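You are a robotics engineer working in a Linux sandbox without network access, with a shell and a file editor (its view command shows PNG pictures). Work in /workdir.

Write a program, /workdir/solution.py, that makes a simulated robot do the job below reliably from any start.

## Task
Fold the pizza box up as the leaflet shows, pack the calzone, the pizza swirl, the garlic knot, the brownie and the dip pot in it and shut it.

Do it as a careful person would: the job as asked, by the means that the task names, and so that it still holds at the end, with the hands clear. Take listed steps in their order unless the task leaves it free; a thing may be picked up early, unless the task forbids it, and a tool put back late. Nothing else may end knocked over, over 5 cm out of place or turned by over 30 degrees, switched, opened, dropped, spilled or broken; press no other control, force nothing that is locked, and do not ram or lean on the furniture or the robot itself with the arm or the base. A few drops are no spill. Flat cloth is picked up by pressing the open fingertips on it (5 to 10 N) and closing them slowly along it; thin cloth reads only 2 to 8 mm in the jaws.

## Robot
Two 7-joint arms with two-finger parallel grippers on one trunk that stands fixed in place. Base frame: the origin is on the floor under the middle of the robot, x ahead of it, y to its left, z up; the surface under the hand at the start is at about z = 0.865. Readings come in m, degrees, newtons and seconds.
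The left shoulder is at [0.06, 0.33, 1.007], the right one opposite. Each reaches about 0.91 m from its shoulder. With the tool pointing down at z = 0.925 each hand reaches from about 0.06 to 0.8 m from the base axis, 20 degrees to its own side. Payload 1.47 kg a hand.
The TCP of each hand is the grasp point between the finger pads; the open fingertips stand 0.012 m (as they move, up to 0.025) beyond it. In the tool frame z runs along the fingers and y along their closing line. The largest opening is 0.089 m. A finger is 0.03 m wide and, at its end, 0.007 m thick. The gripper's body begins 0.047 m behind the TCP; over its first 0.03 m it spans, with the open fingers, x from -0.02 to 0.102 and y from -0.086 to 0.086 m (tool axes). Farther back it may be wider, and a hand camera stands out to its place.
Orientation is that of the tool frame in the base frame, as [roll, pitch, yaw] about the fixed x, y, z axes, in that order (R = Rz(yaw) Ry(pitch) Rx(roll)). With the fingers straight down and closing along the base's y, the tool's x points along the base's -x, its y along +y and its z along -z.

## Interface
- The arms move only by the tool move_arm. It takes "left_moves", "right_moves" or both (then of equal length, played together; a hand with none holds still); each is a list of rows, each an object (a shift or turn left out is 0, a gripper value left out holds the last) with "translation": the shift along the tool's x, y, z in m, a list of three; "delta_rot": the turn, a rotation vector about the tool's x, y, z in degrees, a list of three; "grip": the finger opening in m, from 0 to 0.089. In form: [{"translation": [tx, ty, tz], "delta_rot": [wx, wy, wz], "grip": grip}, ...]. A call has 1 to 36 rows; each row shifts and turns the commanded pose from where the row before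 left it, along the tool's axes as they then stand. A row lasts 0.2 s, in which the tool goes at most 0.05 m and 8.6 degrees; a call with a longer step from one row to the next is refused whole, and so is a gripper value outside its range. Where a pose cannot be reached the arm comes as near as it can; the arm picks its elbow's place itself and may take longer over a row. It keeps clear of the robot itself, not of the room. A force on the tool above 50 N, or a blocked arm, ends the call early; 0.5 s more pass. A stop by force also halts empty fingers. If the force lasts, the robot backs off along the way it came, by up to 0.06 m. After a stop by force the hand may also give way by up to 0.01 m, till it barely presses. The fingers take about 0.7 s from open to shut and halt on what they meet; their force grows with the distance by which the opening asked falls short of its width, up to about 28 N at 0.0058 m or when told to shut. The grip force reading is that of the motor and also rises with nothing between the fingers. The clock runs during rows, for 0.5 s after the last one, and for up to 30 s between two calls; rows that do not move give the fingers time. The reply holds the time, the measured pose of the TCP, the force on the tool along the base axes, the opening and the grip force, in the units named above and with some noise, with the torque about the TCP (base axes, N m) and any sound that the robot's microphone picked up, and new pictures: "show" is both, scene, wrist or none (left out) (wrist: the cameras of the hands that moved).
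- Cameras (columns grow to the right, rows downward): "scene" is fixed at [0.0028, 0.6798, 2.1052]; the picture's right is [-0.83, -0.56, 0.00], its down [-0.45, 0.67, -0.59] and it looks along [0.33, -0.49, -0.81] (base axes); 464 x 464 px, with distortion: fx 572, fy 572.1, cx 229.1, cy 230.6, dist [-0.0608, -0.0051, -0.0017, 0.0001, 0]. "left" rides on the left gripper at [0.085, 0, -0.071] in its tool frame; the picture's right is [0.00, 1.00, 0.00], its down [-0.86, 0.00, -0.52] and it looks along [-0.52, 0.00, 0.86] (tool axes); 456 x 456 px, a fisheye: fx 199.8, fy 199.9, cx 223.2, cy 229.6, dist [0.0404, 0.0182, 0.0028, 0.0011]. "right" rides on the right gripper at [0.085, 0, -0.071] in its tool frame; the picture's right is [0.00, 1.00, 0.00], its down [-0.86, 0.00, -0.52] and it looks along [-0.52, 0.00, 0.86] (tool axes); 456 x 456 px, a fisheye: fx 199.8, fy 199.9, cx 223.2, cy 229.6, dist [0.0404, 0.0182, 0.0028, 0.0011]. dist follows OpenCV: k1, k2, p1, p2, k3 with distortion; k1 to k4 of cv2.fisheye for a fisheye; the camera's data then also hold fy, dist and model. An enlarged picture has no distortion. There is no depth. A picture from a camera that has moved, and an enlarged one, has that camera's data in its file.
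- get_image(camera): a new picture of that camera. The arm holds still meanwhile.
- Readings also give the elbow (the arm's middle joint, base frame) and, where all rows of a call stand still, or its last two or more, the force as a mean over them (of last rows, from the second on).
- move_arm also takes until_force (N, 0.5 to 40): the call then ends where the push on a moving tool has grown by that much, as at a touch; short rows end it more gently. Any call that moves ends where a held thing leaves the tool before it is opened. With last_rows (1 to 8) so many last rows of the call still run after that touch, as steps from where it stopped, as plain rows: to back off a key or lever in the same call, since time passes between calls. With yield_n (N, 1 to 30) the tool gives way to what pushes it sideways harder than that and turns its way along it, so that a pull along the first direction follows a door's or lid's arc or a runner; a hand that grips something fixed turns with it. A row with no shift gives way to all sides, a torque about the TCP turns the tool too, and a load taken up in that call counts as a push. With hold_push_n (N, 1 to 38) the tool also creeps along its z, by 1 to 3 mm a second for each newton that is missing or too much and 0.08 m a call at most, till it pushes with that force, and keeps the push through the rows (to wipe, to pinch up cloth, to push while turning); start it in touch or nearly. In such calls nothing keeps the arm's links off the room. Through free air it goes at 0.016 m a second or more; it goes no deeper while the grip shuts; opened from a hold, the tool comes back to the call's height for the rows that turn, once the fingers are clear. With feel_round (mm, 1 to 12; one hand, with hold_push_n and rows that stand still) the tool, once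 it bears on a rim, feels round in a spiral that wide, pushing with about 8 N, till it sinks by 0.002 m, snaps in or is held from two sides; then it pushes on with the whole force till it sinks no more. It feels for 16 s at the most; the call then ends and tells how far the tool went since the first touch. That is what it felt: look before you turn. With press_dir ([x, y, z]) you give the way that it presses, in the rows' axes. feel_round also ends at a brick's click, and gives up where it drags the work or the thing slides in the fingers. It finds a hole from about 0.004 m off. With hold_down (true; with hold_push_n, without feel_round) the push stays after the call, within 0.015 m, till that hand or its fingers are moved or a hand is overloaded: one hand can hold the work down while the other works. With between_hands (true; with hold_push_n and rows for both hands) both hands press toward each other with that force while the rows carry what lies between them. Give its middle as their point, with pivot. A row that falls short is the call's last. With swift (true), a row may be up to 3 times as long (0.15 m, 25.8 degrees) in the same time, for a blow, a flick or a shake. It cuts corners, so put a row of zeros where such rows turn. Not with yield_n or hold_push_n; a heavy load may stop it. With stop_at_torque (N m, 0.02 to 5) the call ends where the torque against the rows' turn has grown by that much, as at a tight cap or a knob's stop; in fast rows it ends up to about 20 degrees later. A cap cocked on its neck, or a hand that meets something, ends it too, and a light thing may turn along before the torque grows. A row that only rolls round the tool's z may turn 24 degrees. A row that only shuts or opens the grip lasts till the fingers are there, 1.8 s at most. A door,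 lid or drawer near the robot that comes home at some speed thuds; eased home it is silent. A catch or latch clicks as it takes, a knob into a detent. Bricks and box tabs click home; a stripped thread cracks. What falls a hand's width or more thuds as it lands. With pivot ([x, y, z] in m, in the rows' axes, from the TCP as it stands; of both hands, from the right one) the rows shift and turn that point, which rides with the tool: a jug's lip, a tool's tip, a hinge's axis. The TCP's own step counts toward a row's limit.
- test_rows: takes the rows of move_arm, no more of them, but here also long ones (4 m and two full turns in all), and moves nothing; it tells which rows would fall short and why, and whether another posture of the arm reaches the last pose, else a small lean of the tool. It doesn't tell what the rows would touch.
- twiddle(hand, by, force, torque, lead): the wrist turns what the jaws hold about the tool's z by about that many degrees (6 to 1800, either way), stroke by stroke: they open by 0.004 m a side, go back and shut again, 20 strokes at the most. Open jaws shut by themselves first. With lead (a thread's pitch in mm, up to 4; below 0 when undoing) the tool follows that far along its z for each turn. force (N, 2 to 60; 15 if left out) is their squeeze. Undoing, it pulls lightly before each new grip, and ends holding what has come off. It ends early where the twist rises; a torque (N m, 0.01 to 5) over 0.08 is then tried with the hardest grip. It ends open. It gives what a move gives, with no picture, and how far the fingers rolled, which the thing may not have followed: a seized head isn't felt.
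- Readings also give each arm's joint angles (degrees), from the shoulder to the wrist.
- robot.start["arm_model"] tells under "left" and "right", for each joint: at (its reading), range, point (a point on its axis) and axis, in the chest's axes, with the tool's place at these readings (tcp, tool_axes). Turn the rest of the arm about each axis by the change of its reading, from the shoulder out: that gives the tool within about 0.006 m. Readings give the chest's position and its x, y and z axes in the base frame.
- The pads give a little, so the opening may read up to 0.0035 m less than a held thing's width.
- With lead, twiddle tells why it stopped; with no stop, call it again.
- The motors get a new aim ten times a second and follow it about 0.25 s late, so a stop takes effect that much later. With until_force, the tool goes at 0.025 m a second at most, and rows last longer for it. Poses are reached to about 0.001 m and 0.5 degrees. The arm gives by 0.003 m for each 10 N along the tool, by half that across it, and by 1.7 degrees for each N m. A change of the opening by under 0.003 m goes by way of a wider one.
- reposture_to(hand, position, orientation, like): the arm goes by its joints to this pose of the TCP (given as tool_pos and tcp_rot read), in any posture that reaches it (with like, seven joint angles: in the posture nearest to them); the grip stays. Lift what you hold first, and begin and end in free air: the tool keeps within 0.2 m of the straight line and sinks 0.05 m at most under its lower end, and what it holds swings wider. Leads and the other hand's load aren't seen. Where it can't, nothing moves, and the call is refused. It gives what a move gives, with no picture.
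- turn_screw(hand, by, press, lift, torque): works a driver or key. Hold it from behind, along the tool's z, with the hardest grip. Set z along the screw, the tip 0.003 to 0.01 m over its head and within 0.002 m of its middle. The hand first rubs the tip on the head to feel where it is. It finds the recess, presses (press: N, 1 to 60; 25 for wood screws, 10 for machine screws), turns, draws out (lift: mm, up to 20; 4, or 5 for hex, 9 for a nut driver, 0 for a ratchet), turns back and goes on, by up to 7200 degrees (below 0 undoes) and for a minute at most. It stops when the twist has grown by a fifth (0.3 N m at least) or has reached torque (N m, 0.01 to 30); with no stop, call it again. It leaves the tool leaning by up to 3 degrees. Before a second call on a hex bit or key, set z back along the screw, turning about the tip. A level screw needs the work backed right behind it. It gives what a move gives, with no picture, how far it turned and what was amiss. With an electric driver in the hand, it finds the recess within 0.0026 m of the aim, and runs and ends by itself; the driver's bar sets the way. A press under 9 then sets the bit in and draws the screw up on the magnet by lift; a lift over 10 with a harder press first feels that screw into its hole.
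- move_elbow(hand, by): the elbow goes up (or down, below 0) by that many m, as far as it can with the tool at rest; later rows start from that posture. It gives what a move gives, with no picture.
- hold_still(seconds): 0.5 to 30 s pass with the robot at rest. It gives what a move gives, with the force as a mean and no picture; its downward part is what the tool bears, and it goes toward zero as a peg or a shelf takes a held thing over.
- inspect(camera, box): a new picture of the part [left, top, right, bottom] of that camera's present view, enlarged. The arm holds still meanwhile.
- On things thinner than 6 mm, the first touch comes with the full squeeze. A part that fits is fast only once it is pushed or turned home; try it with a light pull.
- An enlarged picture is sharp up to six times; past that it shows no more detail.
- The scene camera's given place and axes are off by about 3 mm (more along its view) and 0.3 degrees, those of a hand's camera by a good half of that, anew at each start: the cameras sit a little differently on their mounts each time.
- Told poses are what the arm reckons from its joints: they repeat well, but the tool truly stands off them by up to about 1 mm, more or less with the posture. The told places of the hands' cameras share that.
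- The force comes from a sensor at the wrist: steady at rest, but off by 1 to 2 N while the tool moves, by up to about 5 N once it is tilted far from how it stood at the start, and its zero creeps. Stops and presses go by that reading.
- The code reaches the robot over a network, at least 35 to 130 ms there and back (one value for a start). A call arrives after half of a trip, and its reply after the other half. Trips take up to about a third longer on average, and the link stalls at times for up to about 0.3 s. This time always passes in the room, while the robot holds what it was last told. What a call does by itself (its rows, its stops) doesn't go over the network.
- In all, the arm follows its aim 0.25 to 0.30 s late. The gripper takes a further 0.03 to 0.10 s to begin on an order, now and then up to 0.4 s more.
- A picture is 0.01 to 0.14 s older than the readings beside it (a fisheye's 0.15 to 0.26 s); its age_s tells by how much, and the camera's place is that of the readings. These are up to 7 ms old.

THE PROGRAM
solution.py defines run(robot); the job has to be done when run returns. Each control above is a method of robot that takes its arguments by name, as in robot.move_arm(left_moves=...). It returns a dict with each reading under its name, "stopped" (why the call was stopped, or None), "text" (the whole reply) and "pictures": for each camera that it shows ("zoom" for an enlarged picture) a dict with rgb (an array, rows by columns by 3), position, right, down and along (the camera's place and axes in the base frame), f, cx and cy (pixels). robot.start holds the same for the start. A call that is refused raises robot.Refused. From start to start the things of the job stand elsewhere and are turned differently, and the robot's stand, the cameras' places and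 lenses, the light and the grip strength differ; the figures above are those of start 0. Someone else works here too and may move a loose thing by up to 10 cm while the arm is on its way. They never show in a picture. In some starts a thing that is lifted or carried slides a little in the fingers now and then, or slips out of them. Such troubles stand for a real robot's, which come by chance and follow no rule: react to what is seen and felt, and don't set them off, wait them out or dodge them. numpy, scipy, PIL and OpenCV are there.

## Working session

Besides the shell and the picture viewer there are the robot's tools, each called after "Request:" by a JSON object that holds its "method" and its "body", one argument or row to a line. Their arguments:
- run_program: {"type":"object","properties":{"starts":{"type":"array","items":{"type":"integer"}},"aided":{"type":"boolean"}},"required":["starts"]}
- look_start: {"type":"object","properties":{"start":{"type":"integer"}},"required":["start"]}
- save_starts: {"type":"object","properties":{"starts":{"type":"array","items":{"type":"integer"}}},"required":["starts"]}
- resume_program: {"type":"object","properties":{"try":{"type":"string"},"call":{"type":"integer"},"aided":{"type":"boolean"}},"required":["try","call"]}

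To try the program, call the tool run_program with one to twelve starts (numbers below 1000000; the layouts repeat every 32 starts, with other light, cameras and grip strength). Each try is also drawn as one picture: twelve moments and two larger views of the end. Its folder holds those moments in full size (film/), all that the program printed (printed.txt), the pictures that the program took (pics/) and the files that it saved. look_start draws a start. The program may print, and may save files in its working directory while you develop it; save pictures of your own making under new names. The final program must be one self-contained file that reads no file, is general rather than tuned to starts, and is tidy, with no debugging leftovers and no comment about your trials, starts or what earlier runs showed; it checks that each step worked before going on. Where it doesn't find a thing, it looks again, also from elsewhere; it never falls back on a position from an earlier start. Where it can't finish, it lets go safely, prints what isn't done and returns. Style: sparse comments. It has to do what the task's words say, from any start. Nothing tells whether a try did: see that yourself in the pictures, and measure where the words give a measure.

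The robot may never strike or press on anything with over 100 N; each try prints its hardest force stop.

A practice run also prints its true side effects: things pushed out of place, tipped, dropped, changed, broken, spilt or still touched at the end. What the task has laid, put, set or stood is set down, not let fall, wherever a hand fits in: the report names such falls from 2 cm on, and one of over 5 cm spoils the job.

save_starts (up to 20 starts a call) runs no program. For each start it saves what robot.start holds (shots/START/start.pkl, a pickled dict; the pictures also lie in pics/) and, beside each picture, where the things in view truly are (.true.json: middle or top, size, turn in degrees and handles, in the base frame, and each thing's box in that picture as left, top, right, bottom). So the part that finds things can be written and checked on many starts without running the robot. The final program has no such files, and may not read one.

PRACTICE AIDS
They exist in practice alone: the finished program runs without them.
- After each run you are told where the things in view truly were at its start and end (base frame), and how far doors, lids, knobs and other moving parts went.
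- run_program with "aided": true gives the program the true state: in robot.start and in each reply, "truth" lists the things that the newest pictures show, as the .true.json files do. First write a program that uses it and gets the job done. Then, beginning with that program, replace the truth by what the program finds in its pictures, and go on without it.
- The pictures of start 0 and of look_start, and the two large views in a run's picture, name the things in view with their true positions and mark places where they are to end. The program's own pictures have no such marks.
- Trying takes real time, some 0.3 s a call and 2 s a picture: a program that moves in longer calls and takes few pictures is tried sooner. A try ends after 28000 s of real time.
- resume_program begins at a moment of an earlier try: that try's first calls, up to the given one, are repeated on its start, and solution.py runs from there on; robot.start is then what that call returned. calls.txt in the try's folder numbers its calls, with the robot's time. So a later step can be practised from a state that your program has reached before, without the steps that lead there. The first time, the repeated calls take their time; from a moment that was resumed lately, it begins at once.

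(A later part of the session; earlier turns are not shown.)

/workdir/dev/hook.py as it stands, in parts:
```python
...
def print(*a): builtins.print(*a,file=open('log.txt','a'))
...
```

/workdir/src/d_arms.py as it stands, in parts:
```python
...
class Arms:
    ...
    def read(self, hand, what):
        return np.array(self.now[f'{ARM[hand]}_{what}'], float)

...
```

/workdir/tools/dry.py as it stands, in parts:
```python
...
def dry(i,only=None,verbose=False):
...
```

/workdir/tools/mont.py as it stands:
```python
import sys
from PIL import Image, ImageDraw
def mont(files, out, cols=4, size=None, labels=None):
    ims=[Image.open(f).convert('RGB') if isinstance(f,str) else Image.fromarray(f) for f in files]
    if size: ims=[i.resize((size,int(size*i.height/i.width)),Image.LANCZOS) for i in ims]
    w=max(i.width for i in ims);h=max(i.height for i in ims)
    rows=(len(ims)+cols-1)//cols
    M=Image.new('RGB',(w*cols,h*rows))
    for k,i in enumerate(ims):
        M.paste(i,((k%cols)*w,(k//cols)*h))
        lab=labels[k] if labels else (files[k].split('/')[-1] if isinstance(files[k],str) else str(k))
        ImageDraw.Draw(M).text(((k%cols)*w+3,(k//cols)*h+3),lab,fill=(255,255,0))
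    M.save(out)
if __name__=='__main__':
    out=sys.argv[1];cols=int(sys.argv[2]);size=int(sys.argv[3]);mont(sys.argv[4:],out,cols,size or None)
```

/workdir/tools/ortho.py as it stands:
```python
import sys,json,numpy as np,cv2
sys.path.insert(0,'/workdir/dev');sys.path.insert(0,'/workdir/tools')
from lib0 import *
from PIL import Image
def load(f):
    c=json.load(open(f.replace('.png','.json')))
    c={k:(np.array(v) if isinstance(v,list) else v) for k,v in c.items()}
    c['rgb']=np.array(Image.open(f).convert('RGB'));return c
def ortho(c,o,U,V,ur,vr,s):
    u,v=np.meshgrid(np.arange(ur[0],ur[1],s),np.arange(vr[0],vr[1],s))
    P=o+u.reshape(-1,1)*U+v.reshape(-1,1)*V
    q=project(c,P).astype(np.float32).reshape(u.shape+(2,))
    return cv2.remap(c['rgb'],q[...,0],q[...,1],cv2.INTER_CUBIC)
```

```bash
cd /workdir && cat dev/hook.py mk log tools/dry.py; ls tools dev runs | head -100
```

```text
# ---- dev only
import pickle,builtins
def print(*a): builtins.print(*a,file=open('log.txt','a'))
np.set_printoptions(precision=1, suppress=True, linewidth=200)
SHORT={'left side':'Ls','right side':'Rs','left front ear':'LF','right front ear':'RF','left back ear':'LB','right back ear':'RB','front':'fw','rim':'wt','inner':'iw','back':'bw','lid':'lid','left wing':'Lw','right wing':'Rw','flap':'fl'}
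LONG={'front':'front wall','rim':'wall top','inner':'inner wall','back':'back wall','left wing':'left lid wing','right wing':'right lid wing','flap':'lid flap'}
MODEL={'left': {'at': [64.8, -42.75, -35.4, 123.09, -23.25, 93.62, -144.33], 'point': [[0.06, 0.33, 0.0], [0.06, 0.33, 0.0], [-0.0247, 0.51, 0.2152], [0.0162, 0.4945, 0.2442], [0.308, 0.3224, 0.3368], [0.308, 0.3224, 0.3368], [0.3697, 0.2781, 0.2397]], 'axis': [[0.0, 0.0, -1.0], [0.9048, 0.4258, 0.0], [0.289, -0.6142, -0.7343], [0.5564, 0.732, -0.3932], [-0.8105, 0.5824, -0.0627], [0.5835, 0.8121, 0.0008], [-0.0001, -0.0009, 1.0]], 'tcp': [0.3697, 0.2783, 0.0899]}, 'right': {'at': [36.71, -7.2, 3.68, 98.06, 0.45, 89.27, -139.69], 'point': [[0.06, -0.33, 0.0], [0.06, -0.33, 0.0], [0.0306, -0.352, 0.2907], [0.0702, -0.3182, 0.2973], [0.3317, -0.0952, 0.3695], [0.3317, -0.0952, 0.3695], [0.3894, -0.0461, 0.2723]], 'axis': [[0.0, 0.0, 1.0], [-0.5978, 0.8016, 0.0], [-0.1005, -0.0749, 0.9921], [-0.6476, 0.7619, -0.008], [0.762, 0.6474, -0.0152], [-0.6475, 0.762, -0.0002], [-0.0017, -0.0018, -1.0]], 'tcp': [0.3892, -0.0464, 0.1225]}}
def I(v): return '('+','.join(str(int(round(x))) for x in v)+')'
def links(r,h):
    m=MODEL[h]; R,t=np.eye(3),np.zeros(3); P=[];ax=[]
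    for at,q,p,a in zip(m['at'],r[h+'_joint angles'],m['point'],m['axis']):
        p=np.array(p); P.append(R@p+t); ax.append(R@a); Q=rot(a,q-at); t=R@(p-Q@p)+t; R=R@Q
    tcp=R@np.array(m['tcp'])+t
    pts=np.array([P[1],P[2],P[3],P[4]+ax[4]*.30,P[4],P[6]+ax[6]*.097,tcp+ax[6]*.07])*1000+vec(0,0,1007)
    return np.concatenate([np.linspace(a,b,12) for a,b in zip(pts,pts[1:])])
def extra(r):
    return ' | '.join(l for l in r['text'].split('\n') if l and not l.startswith(('left_','right_','chest','time_s','left joints allow','right joints allow','hardest press','stops so far')))
class Spy:
    "wraps the robot: logs each call with the truth"
    def __init__(s,robot):
        s.r=robot; s.start=robot.start; s.Refused=robot.Refused; s.T={}; s.fresh=set(); s.n=0; s.job=None; s.note(robot.start); s.dump=[]
    def note(s,r):
        if r.get('truth'): s.T.update({t['name']:t for t in r['truth']}); s.fresh={t['name'] for t in r['truth']}
    def angles(s,fresh=False):
        k={n:'pizza box '+LONG.get(n,n) for n in SHORT}
        return {n:s.T[v].get('now',0) for n,v in k.items() if v in (s.fresh if fresh else s.T)}
    def pose(s):
        if 'pizza box' not in s.T: return None
        t=s.T['pizza box']; return vec(t['centre'][0]*1000,t['centre'][1]*1000,(t['yaw']+180)%180-90)
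    def state(s):
        o=[f'{SHORT[n]}{a:.0f}' for n,a in s.angles(True).items() if abs(a)>.9]
        if 'pizza box' in s.fresh:
            t=s.T['pizza box']; o.append('box'+I(s.pose()-s.job.arms.frame)+(f"t{t['tilt']}" if t['tilt'] else ''))
        if getattr(s,'item',None) in s.fresh:
            t=s.T[s.item]; o.append(s.item[:3]+I(to_local(s.job.arms.frame,vec(*t['centre'])*1000))+(f"t{t['tilt']}" if t['tilt'] else ''))
        return ' '.join(o if not getattr(s,'item',None) else o[-2:])
    def __getattr__(s,name):
        def call(**kw):
            r=getattr(s.r,name)(**kw); s.n+=1; s.note(r)
            if name in('move_arm','move_elbow','reposture_to','hold_still'):
                a=s.job.arms; a.now=r; o=''; s.dump.append({k:v for k,v in r.items() if k.startswith(('left_','right_','time'))}); pickle.dump(s.dump,open('joints.pkl','wb'))
                for h in ARM:
                    if ARM[h]+'_moves' in kw or name!='move_arm':
                        F=a.read(h,'force')@rot(Z,a.frame[2]); at=attitude_of(a.tool(h)[1],h)
                        o+=f" {ARM[h][0].upper()}{I(a.tip(h))}a{I(at)}F{I(F)}g{a.gap(h):.0f}"+(f"f{a.read(h,'finger_force'):.1f}" if getattr(s,"item",None) else "")
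                A,B=links(r,'left'),links(r,'right'); d=np.linalg.norm(A[:,None]-B,axis=2); i,j=np.unravel_index(d.argmin(),d.shape)
                w=B[:,1].min()-getattr(s.job,'right_edge',-999)+170
                odd=extra(r).replace('; the commanded pose is now the measured one','')
                if 'as much as was asked' in odd: odd='touch '+odd.split('stopped in')[0]
                print(f"#{s.n} t{r['time_s']:.0f}{o} {s.state()}"+(f' d{d.min():.0f}({i//12}{j//12})' if d.min()<150 else '')+(f' wall{w:.0f}' if w<110 else '')+(' !! '+odd[:250] if odd else ''))
            return r
        return call
_look=Job.look
def look(self,*a,**k):
    spy=self.robot; before=(self.arms.frame.copy(),dict(self.angles))
    try: m=_look(self,*a,**k)
    finally:
        pickle.dump(dict(pics=[v.cam for v in self.views],hands=[v.hands for v in self.views],white=self.white,mounts=self.mounts,before=before,hinges=a,frame=self.arms.frame,angles=self.angles,tpose=spy.pose(),tangles=spy.angles(),T=spy.T),open(f'look{spy.n:03d}.pkl','wb'))
    T=spy.angles(); tp=spy.pose()
    print(f'LOOK {spy.n} {self.arms.frame} m{m:.2f} err',None if tp is None else self.arms.frame-tp,' '.join(f"{SHORT[n]}{self.angles[n]:.0f}/{T.get(n,np.nan):.0f}" for n,*_ in a))
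    return m
Job.look=look
_spy=Job.spy
def spy_(self,hand,*a,**k):
    v,F=_spy(self,hand,*a,**k); T=self.robot.T
    pickle.dump(dict(pic=v.cam,hands=v.hands,white=v.white,mount=self.mounts[hand],hand=hand,T=T,a=a,k=k,frame=self.arms.frame,angles=self.angles),open(f'spy{self.robot.n:03d}.pkl','wb'))
    print('SPY',self.robot.n,*[f"{n[:3]}{f.match:.2f}"+(I(f.point[:2]-vec(*T[n]['centre'][:2])*1000) if n in T else '') for n,f in F.items()])
    return v,F
Job.spy=spy_
_aim=Job.aim_at
def aim_(self,hand,name):
    r=_aim(self,hand,name); print('AIM',r); return r
Job.aim_at=aim_
_fp=fit_pose
def fit_pose(views,angles,pose,span=12,turn=4):
    r=_fp(views,angles,pose,span,turn)
    if len(views)==1 and angles: print('GLANCE',span,r[0]-pose,f'{r[1]:.2f}')
    return r
def save(job): print('STATE',job.robot.n,repr({k:(v.round(2).tolist() if isinstance(v,np.ndarray) else {a:np.round(b,3).tolist() for a,b in v.items()} if isinstance(v,dict) else float(v)) for k,v in dict(frame=job.arms.frame,angles=job.angles,white=job.white,mounts=job.mounts,front_edge=job.front_edge,right_edge=job.right_edge,lane_end=job.lane_end).items()}))
def devrun(*a,**k):
    try: return devrun0(*a,**k)
    except Exception as e:
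        import traceback; print('EXC',traceback.format_exc()[-900:])
def devrun0(robot,first=0,last=99,state=None,tries=2):
    spy=Spy(robot); job=spy.job=Job(spy)
    if state:
        job.arms.frame=vec(*state.pop('frame')); job.angles=state.pop('angles')
        for k,v in state.items(): setattr(job,k,{a:np.array(b) for a,b in v.items()} if isinstance(v,dict) else v)
    else:
        job.survey(); print('survey',job.arms.frame,spy.pose(),{k:v.round(2).tolist() for k,v in job.mounts.items()},job.front_edge,job.right_edge,job.lane_end)
    for i,(name,step) in enumerate(job.steps()):
        if not first<=i<=last: continue
        save(job)
        for t in range(tries):
            print('==',i,name); spy.item=name[9:] if name.startswith('pack') else None
            if step(): break
            print('   CHECK FAILED')
        else: return job
    save(job); print('END',{n:(I(to_local(spy.pose(),vec(*spy.T[n]['centre'])*1000)),spy.T[n]['tilt']) for n in FOODS if n in spy.T},{SHORT[k]:round(v) for k,v in spy.angles().items()})
    return job
#!/bin/bash
# ./mk 'devrun(robot,...)'  -> dev solution ; ./mk final -> final solution
cd /workdir
if [ "$1" = final ]; then cat src/[a-z]_*.py > solution.py; else
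cat src/[a-y]_*.py dev/hook.py > solution.py
if [ -f "$1" ]; then cat "$1" >> solution.py; else printf 'def run(robot):\n    %s\n' "$1" >> solution.py; fi; fi
python3 -m py_compile solution.py
#!/bin/bash
# ./log run [grep pattern] [width] [tail]
for d in /workdir/runs/${1}*; do echo $d; grep -v '^STATE' $d/log.txt | grep -E "${2:-.}" | cut -c1-${3:-230} | tail -${4:-999}; done
"kinematic dry run: reach and clearances"
import sys,glob,pickle,numpy as np
for f in sorted(glob.glob('/workdir/src/[a-y]_*.py')): exec(compile(open(f).read(),f,'exec'))
np.set_printoptions(precision=0,suppress=True,linewidth=200)
def skeleton(h,tcp,R):
    S=shoulder(h); z=R[:,2]; F=tcp-247*z; f=unit(F-S)
    for _ in range(4):
        W=F-76*unit(f-(f@z)*z); d=min(np.linalg.norm(W-S),648); a=unit(W-S); up=unit(Z-(Z@a)*a)
        ca=np.clip((297.7**2+d*d-351.2**2)/(2*297.7*d),-1,1); al=np.degrees(np.arccos(ca))
        E=S+297.7*(cos(al)*a+sin(al)*up); P2=S+293*(cos(al+10.2)*a+sin(al+10.2)*up)
        w=W-E; be=np.degrees(np.arctan2(w@up,w@a))-12.7; f=cos(be)*a+sin(be)*up
    pts=np.array([S,P2,E,W-300*f,W,F,tcp-70*z])
    return np.concatenate([np.linspace(p,q,12) for p,q in zip(pts,pts[1:])]),np.linalg.norm(W-S),np.degrees(np.arccos(f@z))
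def shell(gap):
    o=[]
    for lo,hi in hand_boxes(gap):
        lo=np.maximum(lo,(-999,-999,-150)); o.append(np.stack(np.meshgrid(*[np.linspace(a,b,4) for a,b in zip(lo,hi)]),-1).reshape(-1,3))
    return np.concatenate(o)
class Fake:
    Refused=ValueError
    def __init__(s,start):
        s.start=start; s.t=0; s.rec=[]; s.n=0
        s.p={h:[vec(*start[ARM[h]+'_tool_pos'])*1000,Rotation.from_euler('xyz',start[ARM[h]+'_tcp_rot'],degrees=True).as_matrix(),88.] for h in ARM}
    def reply(s,stopped=None):
        r=dict(stopped=stopped,text='heard: click' if stopped else '',time_s=s.t)
        for h,(p,R,g) in s.p.items():
            r.update({ARM[h]+'_tool_pos':p/1000,ARM[h]+'_tcp_rot':Rotation.from_matrix(R).as_euler('xyz',degrees=True),ARM[h]+'_finger_gap':max(g,3)/1000,ARM[h]+'_force':[0,0,0],ARM[h]+'_finger_force':3.})
        return r
    def hold_still(s,seconds): s.t+=seconds; return s.reply()
    def move_arm(s,until_force=None,**k):
        M={h:k[ARM[h]+'_moves'] for h in ARM if ARM[h]+'_moves' in k}; s.n+=1; s.t+=.65
        for i in range(len(list(M.values())[0])):
            for h,m in M.items():
                p,R,g=s.p[h]; t=vec(*m[i].get('translation',(0,0,0)))*1000; w=vec(*m[i].get('delta_rot',(0,0,0)))
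                assert np.linalg.norm(t)<=50 and (np.linalg.norm(w)<=8.6 or (np.linalg.norm(w[:2])<1e-6 and abs(w[2])<=24)),(t,w)
                s.p[h]=[p+R@t,R@Rotation.from_rotvec(np.radians(w)).as_matrix(),m[i].get('grip',g/1000)*1000]
            s.t+=.2; s.rec.append((s.n,{h:list(v) for h,v in s.p.items()}))
        return s.reply(None)
def judge(rec,job):
    best={}
    def low(k,v,info):
        if k not in best or v<best[k][0]: best[k]=(v,info)
    for n,P in rec[::2]:
        K={h:skeleton(h,*P[h][:2]) for h in ARM}; where=lambda h:to_local(job.arms.frame,P[h][0])
        info=(n,where(LEFT),where(RIGHT))
        d=np.linalg.norm(K[1][0][:,None]-K[-1][0],axis=2); low('arm',d.min(),(*info,divmod(d.argmin(),72)[0]//12,d.argmin()%72//12))
        H={h:shell(P[h][2])@P[h][1].T+P[h][0] for h in ARM}
        for h in ARM:
            q=(H[h]-P[-h][0])@P[-h][1]; B=hand_boxes(P[-h][2])
            low('hand',np.linalg.norm(np.maximum(np.maximum(B[:,None,0]-q,q-B[:,None,1]),0),axis=2).min(),info)
            low('handarm',np.linalg.norm(H[h][:,None]-K[-h][0][:60],axis=2).min()-48,info)
            low('near',K[h][1],info); low('far',-K[h][1],(h,*info)); low('j6',K[h][2],(h,*info))
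            low('lean',-np.degrees(np.arccos(-P[h][1][2,2])),(h,*info))
            low('leaflet',job.front_edge+590-H[h][:,0].max(),info)
            low('low',H[h][:192,2].min()-TABLE,info)
            y=attitude_of(P[h][1],h)[0]; low('yaw',min(y+30,320-y) if h==LEFT else min(10-y,y+330),(h,*info))
        low('wall',min(K[-1][0][12:,1].min()-55,H[-1][:,1].min())-job.right_edge+170,info)
    return best
LIM=dict(arm=118,hand=8,handarm=15,near=235,far=-636,j6=12,leaflet=10,wall=25,low=30,yaw=8)
def dry(i,only=None,verbose=False):
    tp,f,r,l=pickle.load(open('/workdir/dev/layouts.pkl','rb'))[i]
    fake=Fake(pickle.load(open(f'/workdir/shots/{i}/start.pkl','rb'))); job=Job(fake)
    job.arms.frame=tp.copy(); job.front_edge,job.right_edge,job.lane_end=f,r,l
    def look(*h,x=20,height=165,**k): job.stand_back(x,height)
    job.look=look
    import json; T={}
    for c in ('scene','left'): T.update({t['name']:t for t in json.load(open(f'/workdir/shots/{i}/pics/000_{c}.true.json'))['things']})
    class V: pass
    def spy(hand,middle,support=12,span=150):
        F={n:Sighting(vec(*T[n]['centre'][:2],0)*1000+Z*(TABLE+12+FOODS[n].height),T[n]['yaw']%180,1) for n in FOODS}
        job.food.update(F); v=V(); tcp,R=job.arms.tool(hand); v.eye=tcp+R@vec(85,0,-71); job.used=hand; return v,F
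    job.spy=spy; job.glance=lambda h:None
    out=[]
    for k,(name,step) in enumerate([('survey',job.look)]+job.steps()):
        fake.rec=[]; t=fake.t; step()
        if only and k-1 not in only or not fake.rec: continue
        b=judge(fake.rec,job); bad={q:v for q,v in b.items() if q in LIM and v[0]<LIM[q]}
        if verbose: print(i,k-1,name,f't{fake.t-t:.0f}',' '.join(f'{q}{abs(v[0]):.0f}' for q,v in b.items()))
        if verbose:
            for q,v in bad.items(): print('      ',q,round(v[0]),*v[1])
        out+=[f'{k-1}:{q}{abs(v[0]):.0f}' for q,v in bad.items() if not(q=='low' and name.startswith('pack'))]+([ARM[job.used][0].upper()+f'{-b["lean"][0]:.0f}'] if name.startswith('pack') else [])
    print(i,job.arms.frame,f't{fake.t:.0f} n{fake.n}',*out)
if __name__=='__main__':
    only=eval(sys.argv[2]) if len(sys.argv)>2 else None
    L=eval(sys.argv[1])
    for i in L: dry(i,only,len(L)<3)
dev:
e1.py
e2.py
e3.py
f1.py
hook.py
layouts.pkl
lib0.py
lib1.py
steps.py

runs:
003_start0
004_start0
005_start0
006_start0
007_start0
008_start0
009_start0
010_start0
011_start0
012_start0
013_start0
014_start0
015_start0
016_start0
017_start0
018_start0
019_start0
020_start0
021_start0
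022_start0
023_start0
024_start0
025_start0
026_start0
027_start0
028_start0
029_start0
030_start0
031_start0
032_start0
033_start0
034_start0
035_start0
036_start0
037_start0
038_start3
039_start3
040_start12
040_start31
041_start0
041_start10
041_start13
041_start18
041_start4
041_start7

tools:
dry.py
ft.py
mont.py
ortho.py
vt.py
world.py
```

View /workdir/start0/pics/000_scene.png

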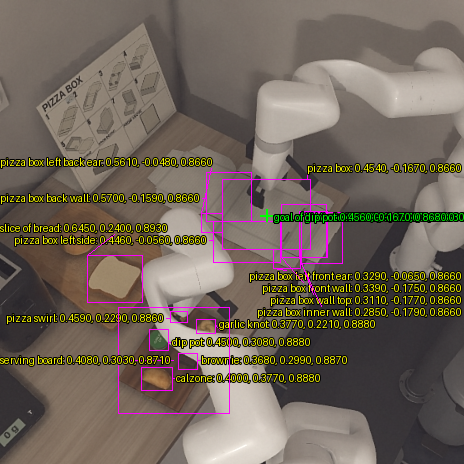

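```bash
cd /workdir && python3 -c "
import pickle,numpy as np
np.set_printoptions(precision=0,suppress=True)
for i,l in enumerate(pickle.load(open('dev/layouts.pkl','rb'))): print(i,l[0],*[round(x) for x in l[1:]],end=' | ')
"; echo; ./log 040_start31 . 200 45
```

```text
/workdir/runs/040_start31Traceback (most recent call last):
  File "<string>", line 4, in <module>
    for i,l in enumerate(pickle.load(open('dev/layouts.pkl','rb'))): print(i,l[0],*[round(x) for x in l[1:]],end=' | ')
                                                                             ~^^^
TypeError: 'int' object is not subscriptable
grep: /workdir/runs/040_start31/log.txt: No such file or directory
```

```bash
cd /workdir && python3 -c "
import pickle,numpy as np
np.set_printoptions(precision=0,suppress=True)
for i,l in pickle.load(open('dev/layouts.pkl','rb')).items(): print(i,l[0],*[round(x) for x in l[1:]],end=' | ')
"; echo; ls runs/040_start31 | head -30; grep -v STATE runs/040_start31/printed.txt | cut -c1-200 | tail -32
```

```text
0 [ 454. -167.    4.] 292 -345 101 | 1 [ 497. -105.    9.] 337 -349 73 | 2 [ 478. -191.   13.] 242 -449 -43 | 3 [ 465. -267.    8.] 291 -449 -33 | 4 [ 513. -164.  -17.] 337 -452 -10 | 5 [ 434. -132.   13.] 242 -298 72 | 6 [ 528. -212.    7.] 290 -452 -26 | 7 [ 400. -161.   31.] 242 -353 93 | 8 [460. -71.   1.] 244 -347 77 | 9 [507. -70.   8.] 289 -304 140 | 10 [ 481. -191.   -9.] 239 -399 13 | 11 [ 474. -239.   24.] 290 -445 -65 | 12 [ 551. -320.   15.] 387 -500 -138 | 13 [ 508. -215.   15.] 338 -403 -13 | 14 [ 527. -240.   29.] 339 -392 12 | 15 [ 443. -168.  -12.] 291 -452 -24 | 16 [ 509. -239.  -24.] 291 -449 -67 | 17 [ 473. -182.   12.] 339 -350 30 | 18 [ 428. -230.    5.] 242 -398 46 | 19 [ 476. -103.   -6.] 338 -349 45 | 20 [ 366. -210.   -9.] 242 -500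 -60 | 21 [ 558. -221.   -6.] 338 -493 -53 | 22 [ 443. -174.    6.] 239 -398 -22 | 23 [ 561. -266.  -15.] 385 -548 -100 | 24 [ 509. -150.   23.] 291 -350 70 | 25 [ 523. -114.   17.] 293 -348 34 | 26 [ 467. -222.   -8.] 243 -446 -2 | 27 [ 480. -286.   23.] 338 -496 -94 | 28 [ 569. -313.   29.] 339 -495 -109 | 29 [ 496. -224.  -24.] 336 -396 24 | 30 [ 592. -263.  -20.] 432 -503 -57 | 31 [530. -27.   8.] 290 -299 145 | 
calls.txt
film
film.png
look004.pkl
look016.pkl
look023.pkl
look035.pkl
look048.pkl
pics
printed.txt
solution.py
#39 t122 L(62,56,12)a(269,-6,5)F(1,-1,0)g0 R(-2,-37,8)a(-271,-1,-22)F(-3,1,18)g0 Ls83 Rs89 RF-37 LB154 RB-37 box(0,0,1) d141(55)
#40 t124 L(115,42,70)a(269,-6,5)F(0,0,0)g0 Ls82 Rs89 RF-37 LB89 RB-37 box(0,0,1)
#41 t127 L(-135,151,16)a(269,-6,20)F(0,0,0)g0 Ls82 Rs89 LF-38 RF-37 LB89 RB-37 box(1,0,1)
#42 t131 L(-60,55,12)a(269,-6,5)F(0,0,0)g0 Ls87 Rs89 LF160 RF-37 RB-37 box(1,0,1) d146(55)
#43 t134 L(-60,55,12)a(269,-6,5)F(0,0,0)g0 R(-2,-37,8)a(-271,-1,-22)F(-2,2,16)g0 Ls87 Rs89 LF160 RF-37 RB-37 box(1,0,1) d146(55)
#44 t136 L(-113,41,71)a(269,-6,5)F(0,0,0)g0 Ls87 Rs89 LF88 RF-37 RB-37 box(1,0,1)
#45 t137 R(-5,-38,23)a(-271,-1,-22)F(0,0,0)g0 Ls87 Rs89 LF88 RF-37 RB-37 box(1,0,1)
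#46 t139 L(21,115,166)a(269,0,4)F(0,0,0)g0 R(20,-116,165)a(-272,0,-4)F(0,0,0)g0 Ls87 Rs89 LF88 RF-37 LB89 RB-37 box(1,0,1)
LOOK 48 [ 419.1 -132.2   -0.9] m0.68 err [-2.9 -1.2 -0.9] Ls87/87 LB88/89 LF88/88
== 4 turn the right ears in
#49 t143 L(1,36,12)a(269,0,22)F(1,0,0)g0 R(135,-151,14)a(-271,-6,-20)F(0,0,0)g0 Ls87 Rs89 LF88 LB89 RB-37 box(3,1,1) wall105
#50 t144 L(0,37,9)a(269,0,23)F(0,-1,15)g0 Ls87 Rs89 LF88 LB89 RB-37 box(3,1,1) wall105
#51 t149 R(60,-55,11)a(-271,-6,-5)F(1,1,0)g0 Ls87 Rs83 LF88 RF-37 LB89 RB156 box(2,1,0) d146(54)
#52 t154 L(0,37,9)a(269,0,23)F(0,0,15)g0 R(60,-54,12)a(-271,-6,-5)F(0,1,0)g0 Ls87 Rs82 LF88 RF-37 LB89 RB155 box(2,1,0) d145(54)
#53 t156 R(113,-41,69)a(-271,-6,-5)F(0,0,0)g0 Ls87 Rs82 LF88 LB89 RB90 box(2,1,0)
#54 t159 R(-137,-150,16)a(-271,-6,-20)F(0,0,0)g0 Ls87 Rs82 LF88 RF-37 LB89 RB90 box(2,1,0) wall108
#55 t162 R(-137,-98,17)a(-272,-7,-20)F(0,0,0)g0 Ls87 Rs82 LF88 RF8 LB89 box(2,1,0) wall105 !! the right forearm leant on something, up to 50 N | stopped in row 7 (right hand): the arm was blocked (for
EXC ne 672, in fold_ears
    ears = [self.fold_ear(hand, 1, True), self.fold_ear(hand, -1, False)]
                                          ~~~~~~~~~~~~~^^^^^^^^^^^^^^^^^
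  File "solution.py", line 664, in fold_ear
    arms.go(hand, at(48, -40), at(51, -20), at(51, 0), at(45, 16), at(34, 27), at(18, 35), at(0, 42, 5),
    ~~~~~~~^^^^^^^^^^^^^^^^^^^^^^^^^^^^^^^^^^^^^^^^^^^^^^^^^^^^^^^^^^^^^^^^^^^^^^^^^^^^^^^^^^^^^^^^^^^^^
            at(-18, 44, 5, 11), at(-27, 31, 5, 11, 3))
            ^^^^^^^^^^^^^^^^^^^^^^^^^^^^^^^^^^^^^^^^^^
  File "solution.py", line 491, in go
    return self.move({hand: way}, **options)
           ~~~~~~~~~^^^^^^^^^^^^^^^^^^^^^^^^
  File "solution.py", line 487, in move
    raise Failed(stopped or 'a pose was out of reach')
<run_path>.Failed: stopped in row 7 (right hand): the arm was blocked (forearm on something outside); the commanded pose is now the measured one
```

```bash
cd /workdir && time python3 tools/dry.py 'list(range(32))' 2>&1 | cut -c1-220
```

```text
/workdir/tools/dry.py:53: RuntimeWarning: invalid value encountered in arccos
  low('lean',-np.degrees(np.arccos(-P[h][1][2,2])),(h,*info))
0 [ 425. -130.    0.] t479 n161 4:near208 4:wall25 7:low29 11:far653 11:j611 L4 L0 L0 L0 L0
1 [ 445. -134.    0.] t491 n166 4:near207 7:low29 11:far666 11:j611 L4 Lnan Lnan Lnan Lnan
2 [ 402. -175.    0.] t496 n168 4:near193 7:low29 11:j611 L4 Rnan Lnan Lnan Lnan 17:leaflet5
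3 [ 425. -175.    0.] t495 n168 4:near209 7:low29 11:far648 11:j610 L4 Rnan Rnan Lnan Lnan
4 [ 445. -175.    0.] t516 n171 4:near206 7:low29 11:far661 11:j610 L4 Lnan Lnan Lnan Lnan
5 [402. -83.   0.] t491 n166 3:near220 4:near193 4:wall45 5:wall23 6:wall13 7:low29 11:far641 11:wall13 L4 Lnan Lnan Lnan Lnan 17:leaflet6
6 [ 425. -175.    0.] t498 n168 4:near208 7:low29 11:far648 11:j610 R4 Lnan Lnan Lnan Lnan
7 [ 402. -138.    0.] t476 n161 4:near188 4:wall18 7:low29 11:j611 L4 L0 L0 L0 L0 17:leaflet5
8 [ 404. -132.    0.] t479 n161 4:near191 4:wall11 7:low29 11:j611 L4 L0 L0 L0 L0 17:leaflet5
9 [425. -89.   0.] t474 n161 3:near224 4:near216 4:wall24 7:low29 11:far661 L4 Lnan Lnan Lnan Lnan
10 [ 399. -175.    0.] t477 n161 4:near185 7:low29 11:j611 L4 L2 L0 L0 L0 17:leaflet4
11 [ 425. -180.    0.] t494 n168 4:near211 7:low29 11:far647 11:j611 L4 R0 R0 L0 L0
12 [ 495. -253.    0.] t515 n174 4:near218 7:low29 11:far648 11:j69 R8 Rnan Rnan Rnan Rnan
13 [ 446. -175.    0.] t508 n171 4:near207 7:low29 11:far661 11:j610 L4 Lnan Lnan Lnan Lnan
14 [ 447. -175.    0.] t491 n166 4:near206 7:low29 11:far661 11:j610 L4 L8 L0 L0 L0
15 [ 425. -175.    0.] t496 n168 4:near208 7:low29 11:far648 11:j610 L4 Rnan Rnan Lnan Lnan
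16 [ 425. -182.    0.] t495 n168 4:near211 7:low29 11:far647 11:j611 L4 Rnan Rnan Lnan Lnan
17 [ 447. -135.    0.] t508 n171 4:near206 7:low29 11:far666 11:j611 L4 Lnan Lnan Lnan Lnan
18 [ 402. -175.    0.] t479 n161 4:near188 7:low29 11:j611 L4 13:near220 L3 L0 L0 L0 17:leaflet5
19 [ 446. -134.    0.] t490 n166 4:near207 7:low29 11:far666 11:j611 L4 L1 L0 L0 L0
20 [ 402. -175.    0.] t492 n166 0:near205 1:near232 4:near194 7:low29 11:j611 L4 L2 L0 L0 L0 17:leaflet5
21 [ 446. -175.    0.] t513 n171 4:near211 7:low29 11:far661 11:j610 L4 Lnan L0 L0 L0
22 [ 399. -175.    0.] t496 n168 4:near188 7:low29 11:j611 L4 Rnan Lnan Lnan Lnan 17:leaflet4
23 [ 493. -215.    0.] t517 n173 4:near212 7:low29 11:far650 11:j610 L7 L18 R3 L1 L10
24 [ 425. -135.    0.] t474 n161 4:near207 7:low29 11:far653 11:j611 L4 Lnan Lnan Lnan L0
25 [ 425. -146.    0.] t472 n161 4:near206 7:low29 11:far651 11:j611 L4 Lnan Lnan Lnan Lnan
26 [ 403. -182.    0.] t479 n163 4:near189 7:low29 11:j611 L4 Rnan Rnan Lnan L0 17:leaflet5
27 [ 446. -209.    0.] t523 n175 4:near211 7:low29 11:far659 11:j611 R4 Rnan Lnan Lnan Rnan
28 [ 447. -224.    0.] t517 n174 4:near213 7:low29 11:far658 11:j69 L4 Rnan Rnan Lnan Rnan
29 [ 444. -175.    0.] t492 n166 4:near206 7:low29 11:far661 11:j610 L4 Lnan Lnan Lnan Lnan
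30 [ 540. -175.    0.] t512 n171 7:low29 11:far653 11:j69 L8 L18 L5 L0 L8
31 [425. -84.   0.] t478 n161 3:near221 4:near218 4:wall29 7:low29 11:far662 L4 L0 L0 L0 L0
real	1m36.870s
user	1m30.335s
sys	0m6.606s
```

```bash
cd /workdir && python3 - <<'E'
import re
s=open('tools/dry.py').read()
s=s.replace("""    return np.concatenate([np.linspace(p,q,12) for p,q in zip(pts,pts[1:])]),np.linalg.norm(W-S),np.degrees(np.arccos(f@z))""",
"""    return np.concatenate([np.linspace(p,q,12) for p,q in zip(pts,pts[1:])]),np.linalg.norm(W-S),np.degrees(np.arccos(np.clip(f@z,-1,1))),min(E[1]-71*abs(np.cross(a,up)[1])-40,(W-300*f)[1]-58,W[1]-100)""")
s=s.replace("min(K[-1][0][12:,1].min()-55,H[-1][:,1].min())","min(K[-1][3],H[-1][:,1].min())")
s=s.replace("np.arccos(-P[h][1][2,2])","np.arccos(min(1,-P[h][1][2,2]))").replace("wall=25","wall=22")
s=s.replace("    for i in L: dry(i,only,len(L)<3)","""    if len(L)<3:
        for i in L: dry(i,only,True)
    else:
        import multiprocessing as mp
        with mp.Pool() as p: p.starmap(dry,[(i,only) for i in L])""")
open('tools/dry.py','w').write(s)
E
nproc; python3 tools/dry.py '[5,31]' | cut -c1-200
```

```text
2
5 -1 survey t9 arm243 hand52 handarm157 near442 far513 j674 lean4 leaflet257 low234 yaw10 wall27
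5 0 raise the right side t33 arm140 hand33 handarm97 near320 far504 j629 lean22 leaflet288 low60 yaw37 wall18
       wall 18 11 [-10.  45. 145.] [ -13. -126.  158.]
5 1 make room on the left t18 arm215 hand93 handarm139 near295 far492 j643 lean10 leaflet261 low94 yaw37 wall5
       wall -5 16 [-27. 171. 212.] [ -3. -86. 189.]
5 2 raise the left side t33 arm140 hand33 handarm97 near297 far492 j643 lean22 leaflet354 low60 yaw50 wall7
       wall 7 25 [-13. 126. 158.] [-10. -45. 145.]
5 3 turn the left ears in t28 arm136 hand17 handarm85 near220 far526 j624 lean22 leaflet241 low60 yaw50 wall11
       near 220 30 [-139.  159.   38.] [ -0. -45.  34.]
       wall 11 34 [-116.   44.  158.] [  0. -45. 145.]
5 4 turn the right ears in t28 arm136 hand17 handarm94 near193 far492 j634 lean24 leaflet241 low55 yaw50 wall63
       near 193 40 [-0. 45. 34.] [-116.  -64.   38.]
       wall -63 43 [ -0.  45. 102.] [-116.  -44.  126.]
5 5 bring the front wall to the table's edge t18 arm215 hand93 handarm139 near295 far479 j645 lean10 leaflet321 low94 yaw50 wall3
       wall -3 48 [-13. 178. 212.] [ -3. -87. 189.]
5 6 square the sides t7 arm203 hand87 handarm128 near274 far479 j650 lean6 leaflet354 low101 yaw50 wall19
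       wall -19 51 [-43. 119. 189.] [ -43. -119.  189.]
5 7 roll the front wall over t34 arm153 hand12 handarm74 near276 far479 j619 lean22 leaflet314 low29 yaw50 wall16
       low 29 54 [-201.   19.    3.] [ 60. -45.  34.]
       wall 16 62 [ -7.  93. 189.] [  20. -117.  189.]
5 8 crease the right wing t35 arm140 hand33 handarm100 near421 far578 j647 lean22 leaflet166 low60 yaw50 wall16
       wall 16 63 [ 20. 117. 189.] [  20. -117.  189.]
5 9 crease the left wing t34 arm140 hand33 handarm100 near487 far586 j653 lean22 leaflet166 low60 yaw50 wall39
5 11 raise the lid and turn its flap in t41 arm159 hand46 handarm116 near256 far641 j617 lean85 leaflet64 low60 yaw48 wall13
       far -641 -1 82 [10. 45. 34.] [217. -82.  84.]
       wall -13 84 [10. 45. 34.] [ 52. -82. 128.]
5 12 pack the calzone t30 arm235 hand99 handarm125 near258 far520 j655 lean4 leaflet318 low78 yaw50 wall14
       wall 14 92 [ 20. 117. 224.] [  11. -153.  223.]
5 13 pack the pizza swirl t21 arm209 hand85 handarm97 near345 far574 j651 lean0 leaflet260 low77 yaw140 wall24
5 14 pack the garlic knot t21 arm202 hand81 handarm90 near288 far504 j653 lean0 leaflet325 low77 yaw140 wall24
5 15 pack the brownie t21 arm243 hand116 handarm137 near249 far485 j652 lean0 leaflet325 low77 yaw135 wall24
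5 16 pack the dip pot t21 arm243 hand116 handarm137 near312 far528 j651 lean0 leaflet260 low77 yaw140 wall24
5 17 shut the lid t56 arm168 hand31 handarm103 near302 far626 j628 lean25 leaflet6 low64 yaw30 wall16
       leaflet 6 156 [-88.  50.  54.] [322. -31. 149.]
       wall 16 165 [-90.  59. 223.] [  20. -117.  224.]
5 [402. -83.   0.] t491 n166 0:wall18 1:wall5 2:wall7 3:near220 3:wall11 4:near193 4:wall63 5:wall3 6:wall19 7:low29 7:wall16 8:wall16 11:far641 11:wall13 12:wall14 L4 L0 L0 L0 L0 17:leaflet6 17:wall1
31 -1 survey t9 arm243 hand95 handarm176 near452 far557 j676 lean4 leaflet237 low234 yaw10 wall68
31 0 raise the right side t33 arm140 hand33 handarm97 near417 far546 j639 lean22 leaflet252 low60 yaw42 wall48
31 1 make room on the left t18 arm220 hand93 handarm146 near322 far546 j644 lean10 leaflet224 low94 yaw42 wall8
       wall 8 16 [ 37. 243. 215.] [ -3. -87. 189.]
31 2 raise the left side t33 arm140 hand33 handarm97 near324 far495 j642 lean22 leaflet379 low60 yaw50 wall16
       wall 16 25 [-13. 126. 158.] [-10. -45. 145.]
31 3 turn the left ears in t28 arm136 hand17 handarm88 near221 far528 j625 lean22 leaflet266 low60 yaw50 wall19
       near 221 30 [-139.  159.   38.] [ -0. -45.  34.]
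       wall 19 34 [-116.   44.  158.] [  0. -45. 145.]
31 4 turn the right ears in t28 arm136 hand17 handarm94 near218 far495 j636 lean24 leaflet266 low55 yaw50 wall43
       near 218 40 [ 0. 45. 34.] [-116.  -64.   38.]
       wall -43 43 [  0.  45. 188.] [-116.  -44.  189.]
31 6 square the sides t7 arm203 hand87 handarm128 near291 far495 j650 lean6 leaflet379 low101 yaw50 wall7
       wall -7 46 [-43. 119. 189.] [ -43. -119.  189.]
31 7 roll the front wall over t34 arm153 hand12 handarm73 near283 far495 j619 lean22 leaflet339 low29 yaw50 wall23
       low 29 49 [-201.   19.    3.] [ 60. -45.  34.]
31 8 crease the right wing t35 arm140 hand33 handarm100 near437 far597 j649 lean22 leaflet191 low60 yaw50 wall23
31 9 crease the left wing t34 arm140 hand33 handarm100 near505 far605 j655 lean22 leaflet191 low60 yaw50 wall44
31 11 raise the lid and turn its flap in t41 arm159 hand46 handarm116 near278 far662 j616 lean85 leaflet89 low60 yaw48 wall1
       far -662 -1 77 [10. 45. 34.] [217. -82.  84.]
       wall 1 79 [10. 45. 34.] [ 52. -82. 128.]
31 12 pack the calzone t31 arm235 hand99 handarm125 near336 far534 j651 lean4 leaflet322 low78 yaw50 wall21
       wall 21 87 [ 20. 117. 224.] [   6. -171.  223.]
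31 13 pack the pizza swirl t22 arm209 hand85 handarm97 near331 far576 j651 lean0 leaflet285 low76 yaw140 wall26
31 14 pack the garlic knot t22 arm202 hand81 handarm90 near279 far517 j653 lean0 leaflet350 low77 yaw140 wall26
31 15 pack the brownie t22 arm243 hand116 handarm137 near284 far497 j652 lean0 leaflet350 low77 yaw140 wall26
31 16 pack the dip pot t23 arm243 hand116 handarm137 near335 far543 j651 lean0 leaflet285 low77 yaw140 wall26
31 17 shut the lid t56 arm168 hand31 handarm102 near312 far628 j628 lean25 leaflet36 low64 yaw30 wall24
31 [425. -84.   0.] t478 n161 1:wall8 2:wall16 3:near221 3:wall19 4:near218 4:wall43 6:wall7 7:low29 11:far662 11:wall1 12:wall21 L4 L0 L0 L0 L0
```

```bash
cd /workdir && python3 - <<'E'
import json,pickle
L=pickle.load(open('dev/layouts.pkl','rb'))
for i in (0,2,5,7,8,10,18,20,22,26,9,31):
    T={}
    for c in ('scene','left','right'): T.update({t['name']:t for t in json.load(open(f'shots/{i}/pics/000_{c}.true.json'))['things']})
    if i==0: print(list(T))
    for n,t in T.items():
        if 'leaf' in n: print(i,L[i][1:],{k:v for k,v in t.items() if k!='box'})
E
cat tools/world.py | head -40
```

```text
['pizza box', 'calzone', 'pizza box inside', 'pizza swirl', 'garlic knot', 'brownie', 'dip pot', 'serving board', 'pizza box left side', 'pizza box left front ear', 'pizza box front wall', 'pizza box wall top', 'pizza box inner wall', 'pizza box left back ear', 'pizza box back wall', 'slice of bread']
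import sys,glob;sys.path.insert(0,'/workdir/tools')
from ortho import *
from mont import mont
def truth(i):
    T={}
    for c in ['scene','left','right']:
        for t in json.load(open(f'/workdir/shots/{i}/pics/000_{c}.true.json'))['things']: T[t['name']]=t
    return T
```

View /workdir/shots/5/pics/000_scene.png

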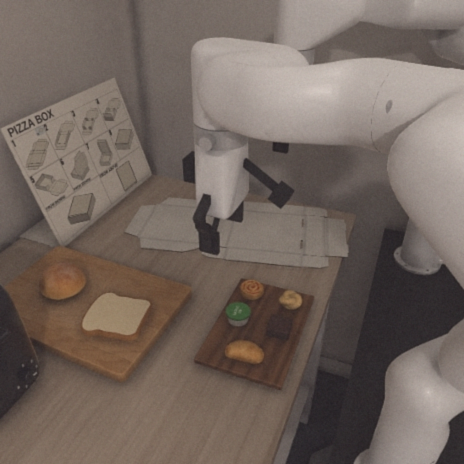

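```bash
cd /workdir && python3 - <<'E'
import json,numpy as np,cv2
c=json.load(open('shots/5/pics/000_scene.json')); 
K=np.array([[c['f'],0,c['cx']],[0,c.get('fy',c['f']),c['cy']],[0,0,1]]); A=np.array([c['right'],c['down'],c['along']]); P=np.array(c['position'])*1000
def ray(u,v):
    x,y=cv2.undistortPoints(np.array([[[u,v]]],float),K,np.array(c['dist']))[0,0]; return np.array([x,y,1])@A
def onz(u,v,z): r=ray(u,v); return P+r*(z-P[2])/r[2]
a,b=onz(62,245,868),onz(153,176,868); print(a,b)
r=ray(115,78); print(P+r*(b[1]-P[1])/r[1])
r=ray(0,127); print(P+r*(a[1]-P[1])/r[1])
E
```

```text
[863.77120369 118.96454921 868.        ] [ 845.91526597 -280.75663456  868.        ]
[ 938.6496561  -280.75663456 1154.69230285]
[ 960.819945    118.96454921 1151.06620968]
```

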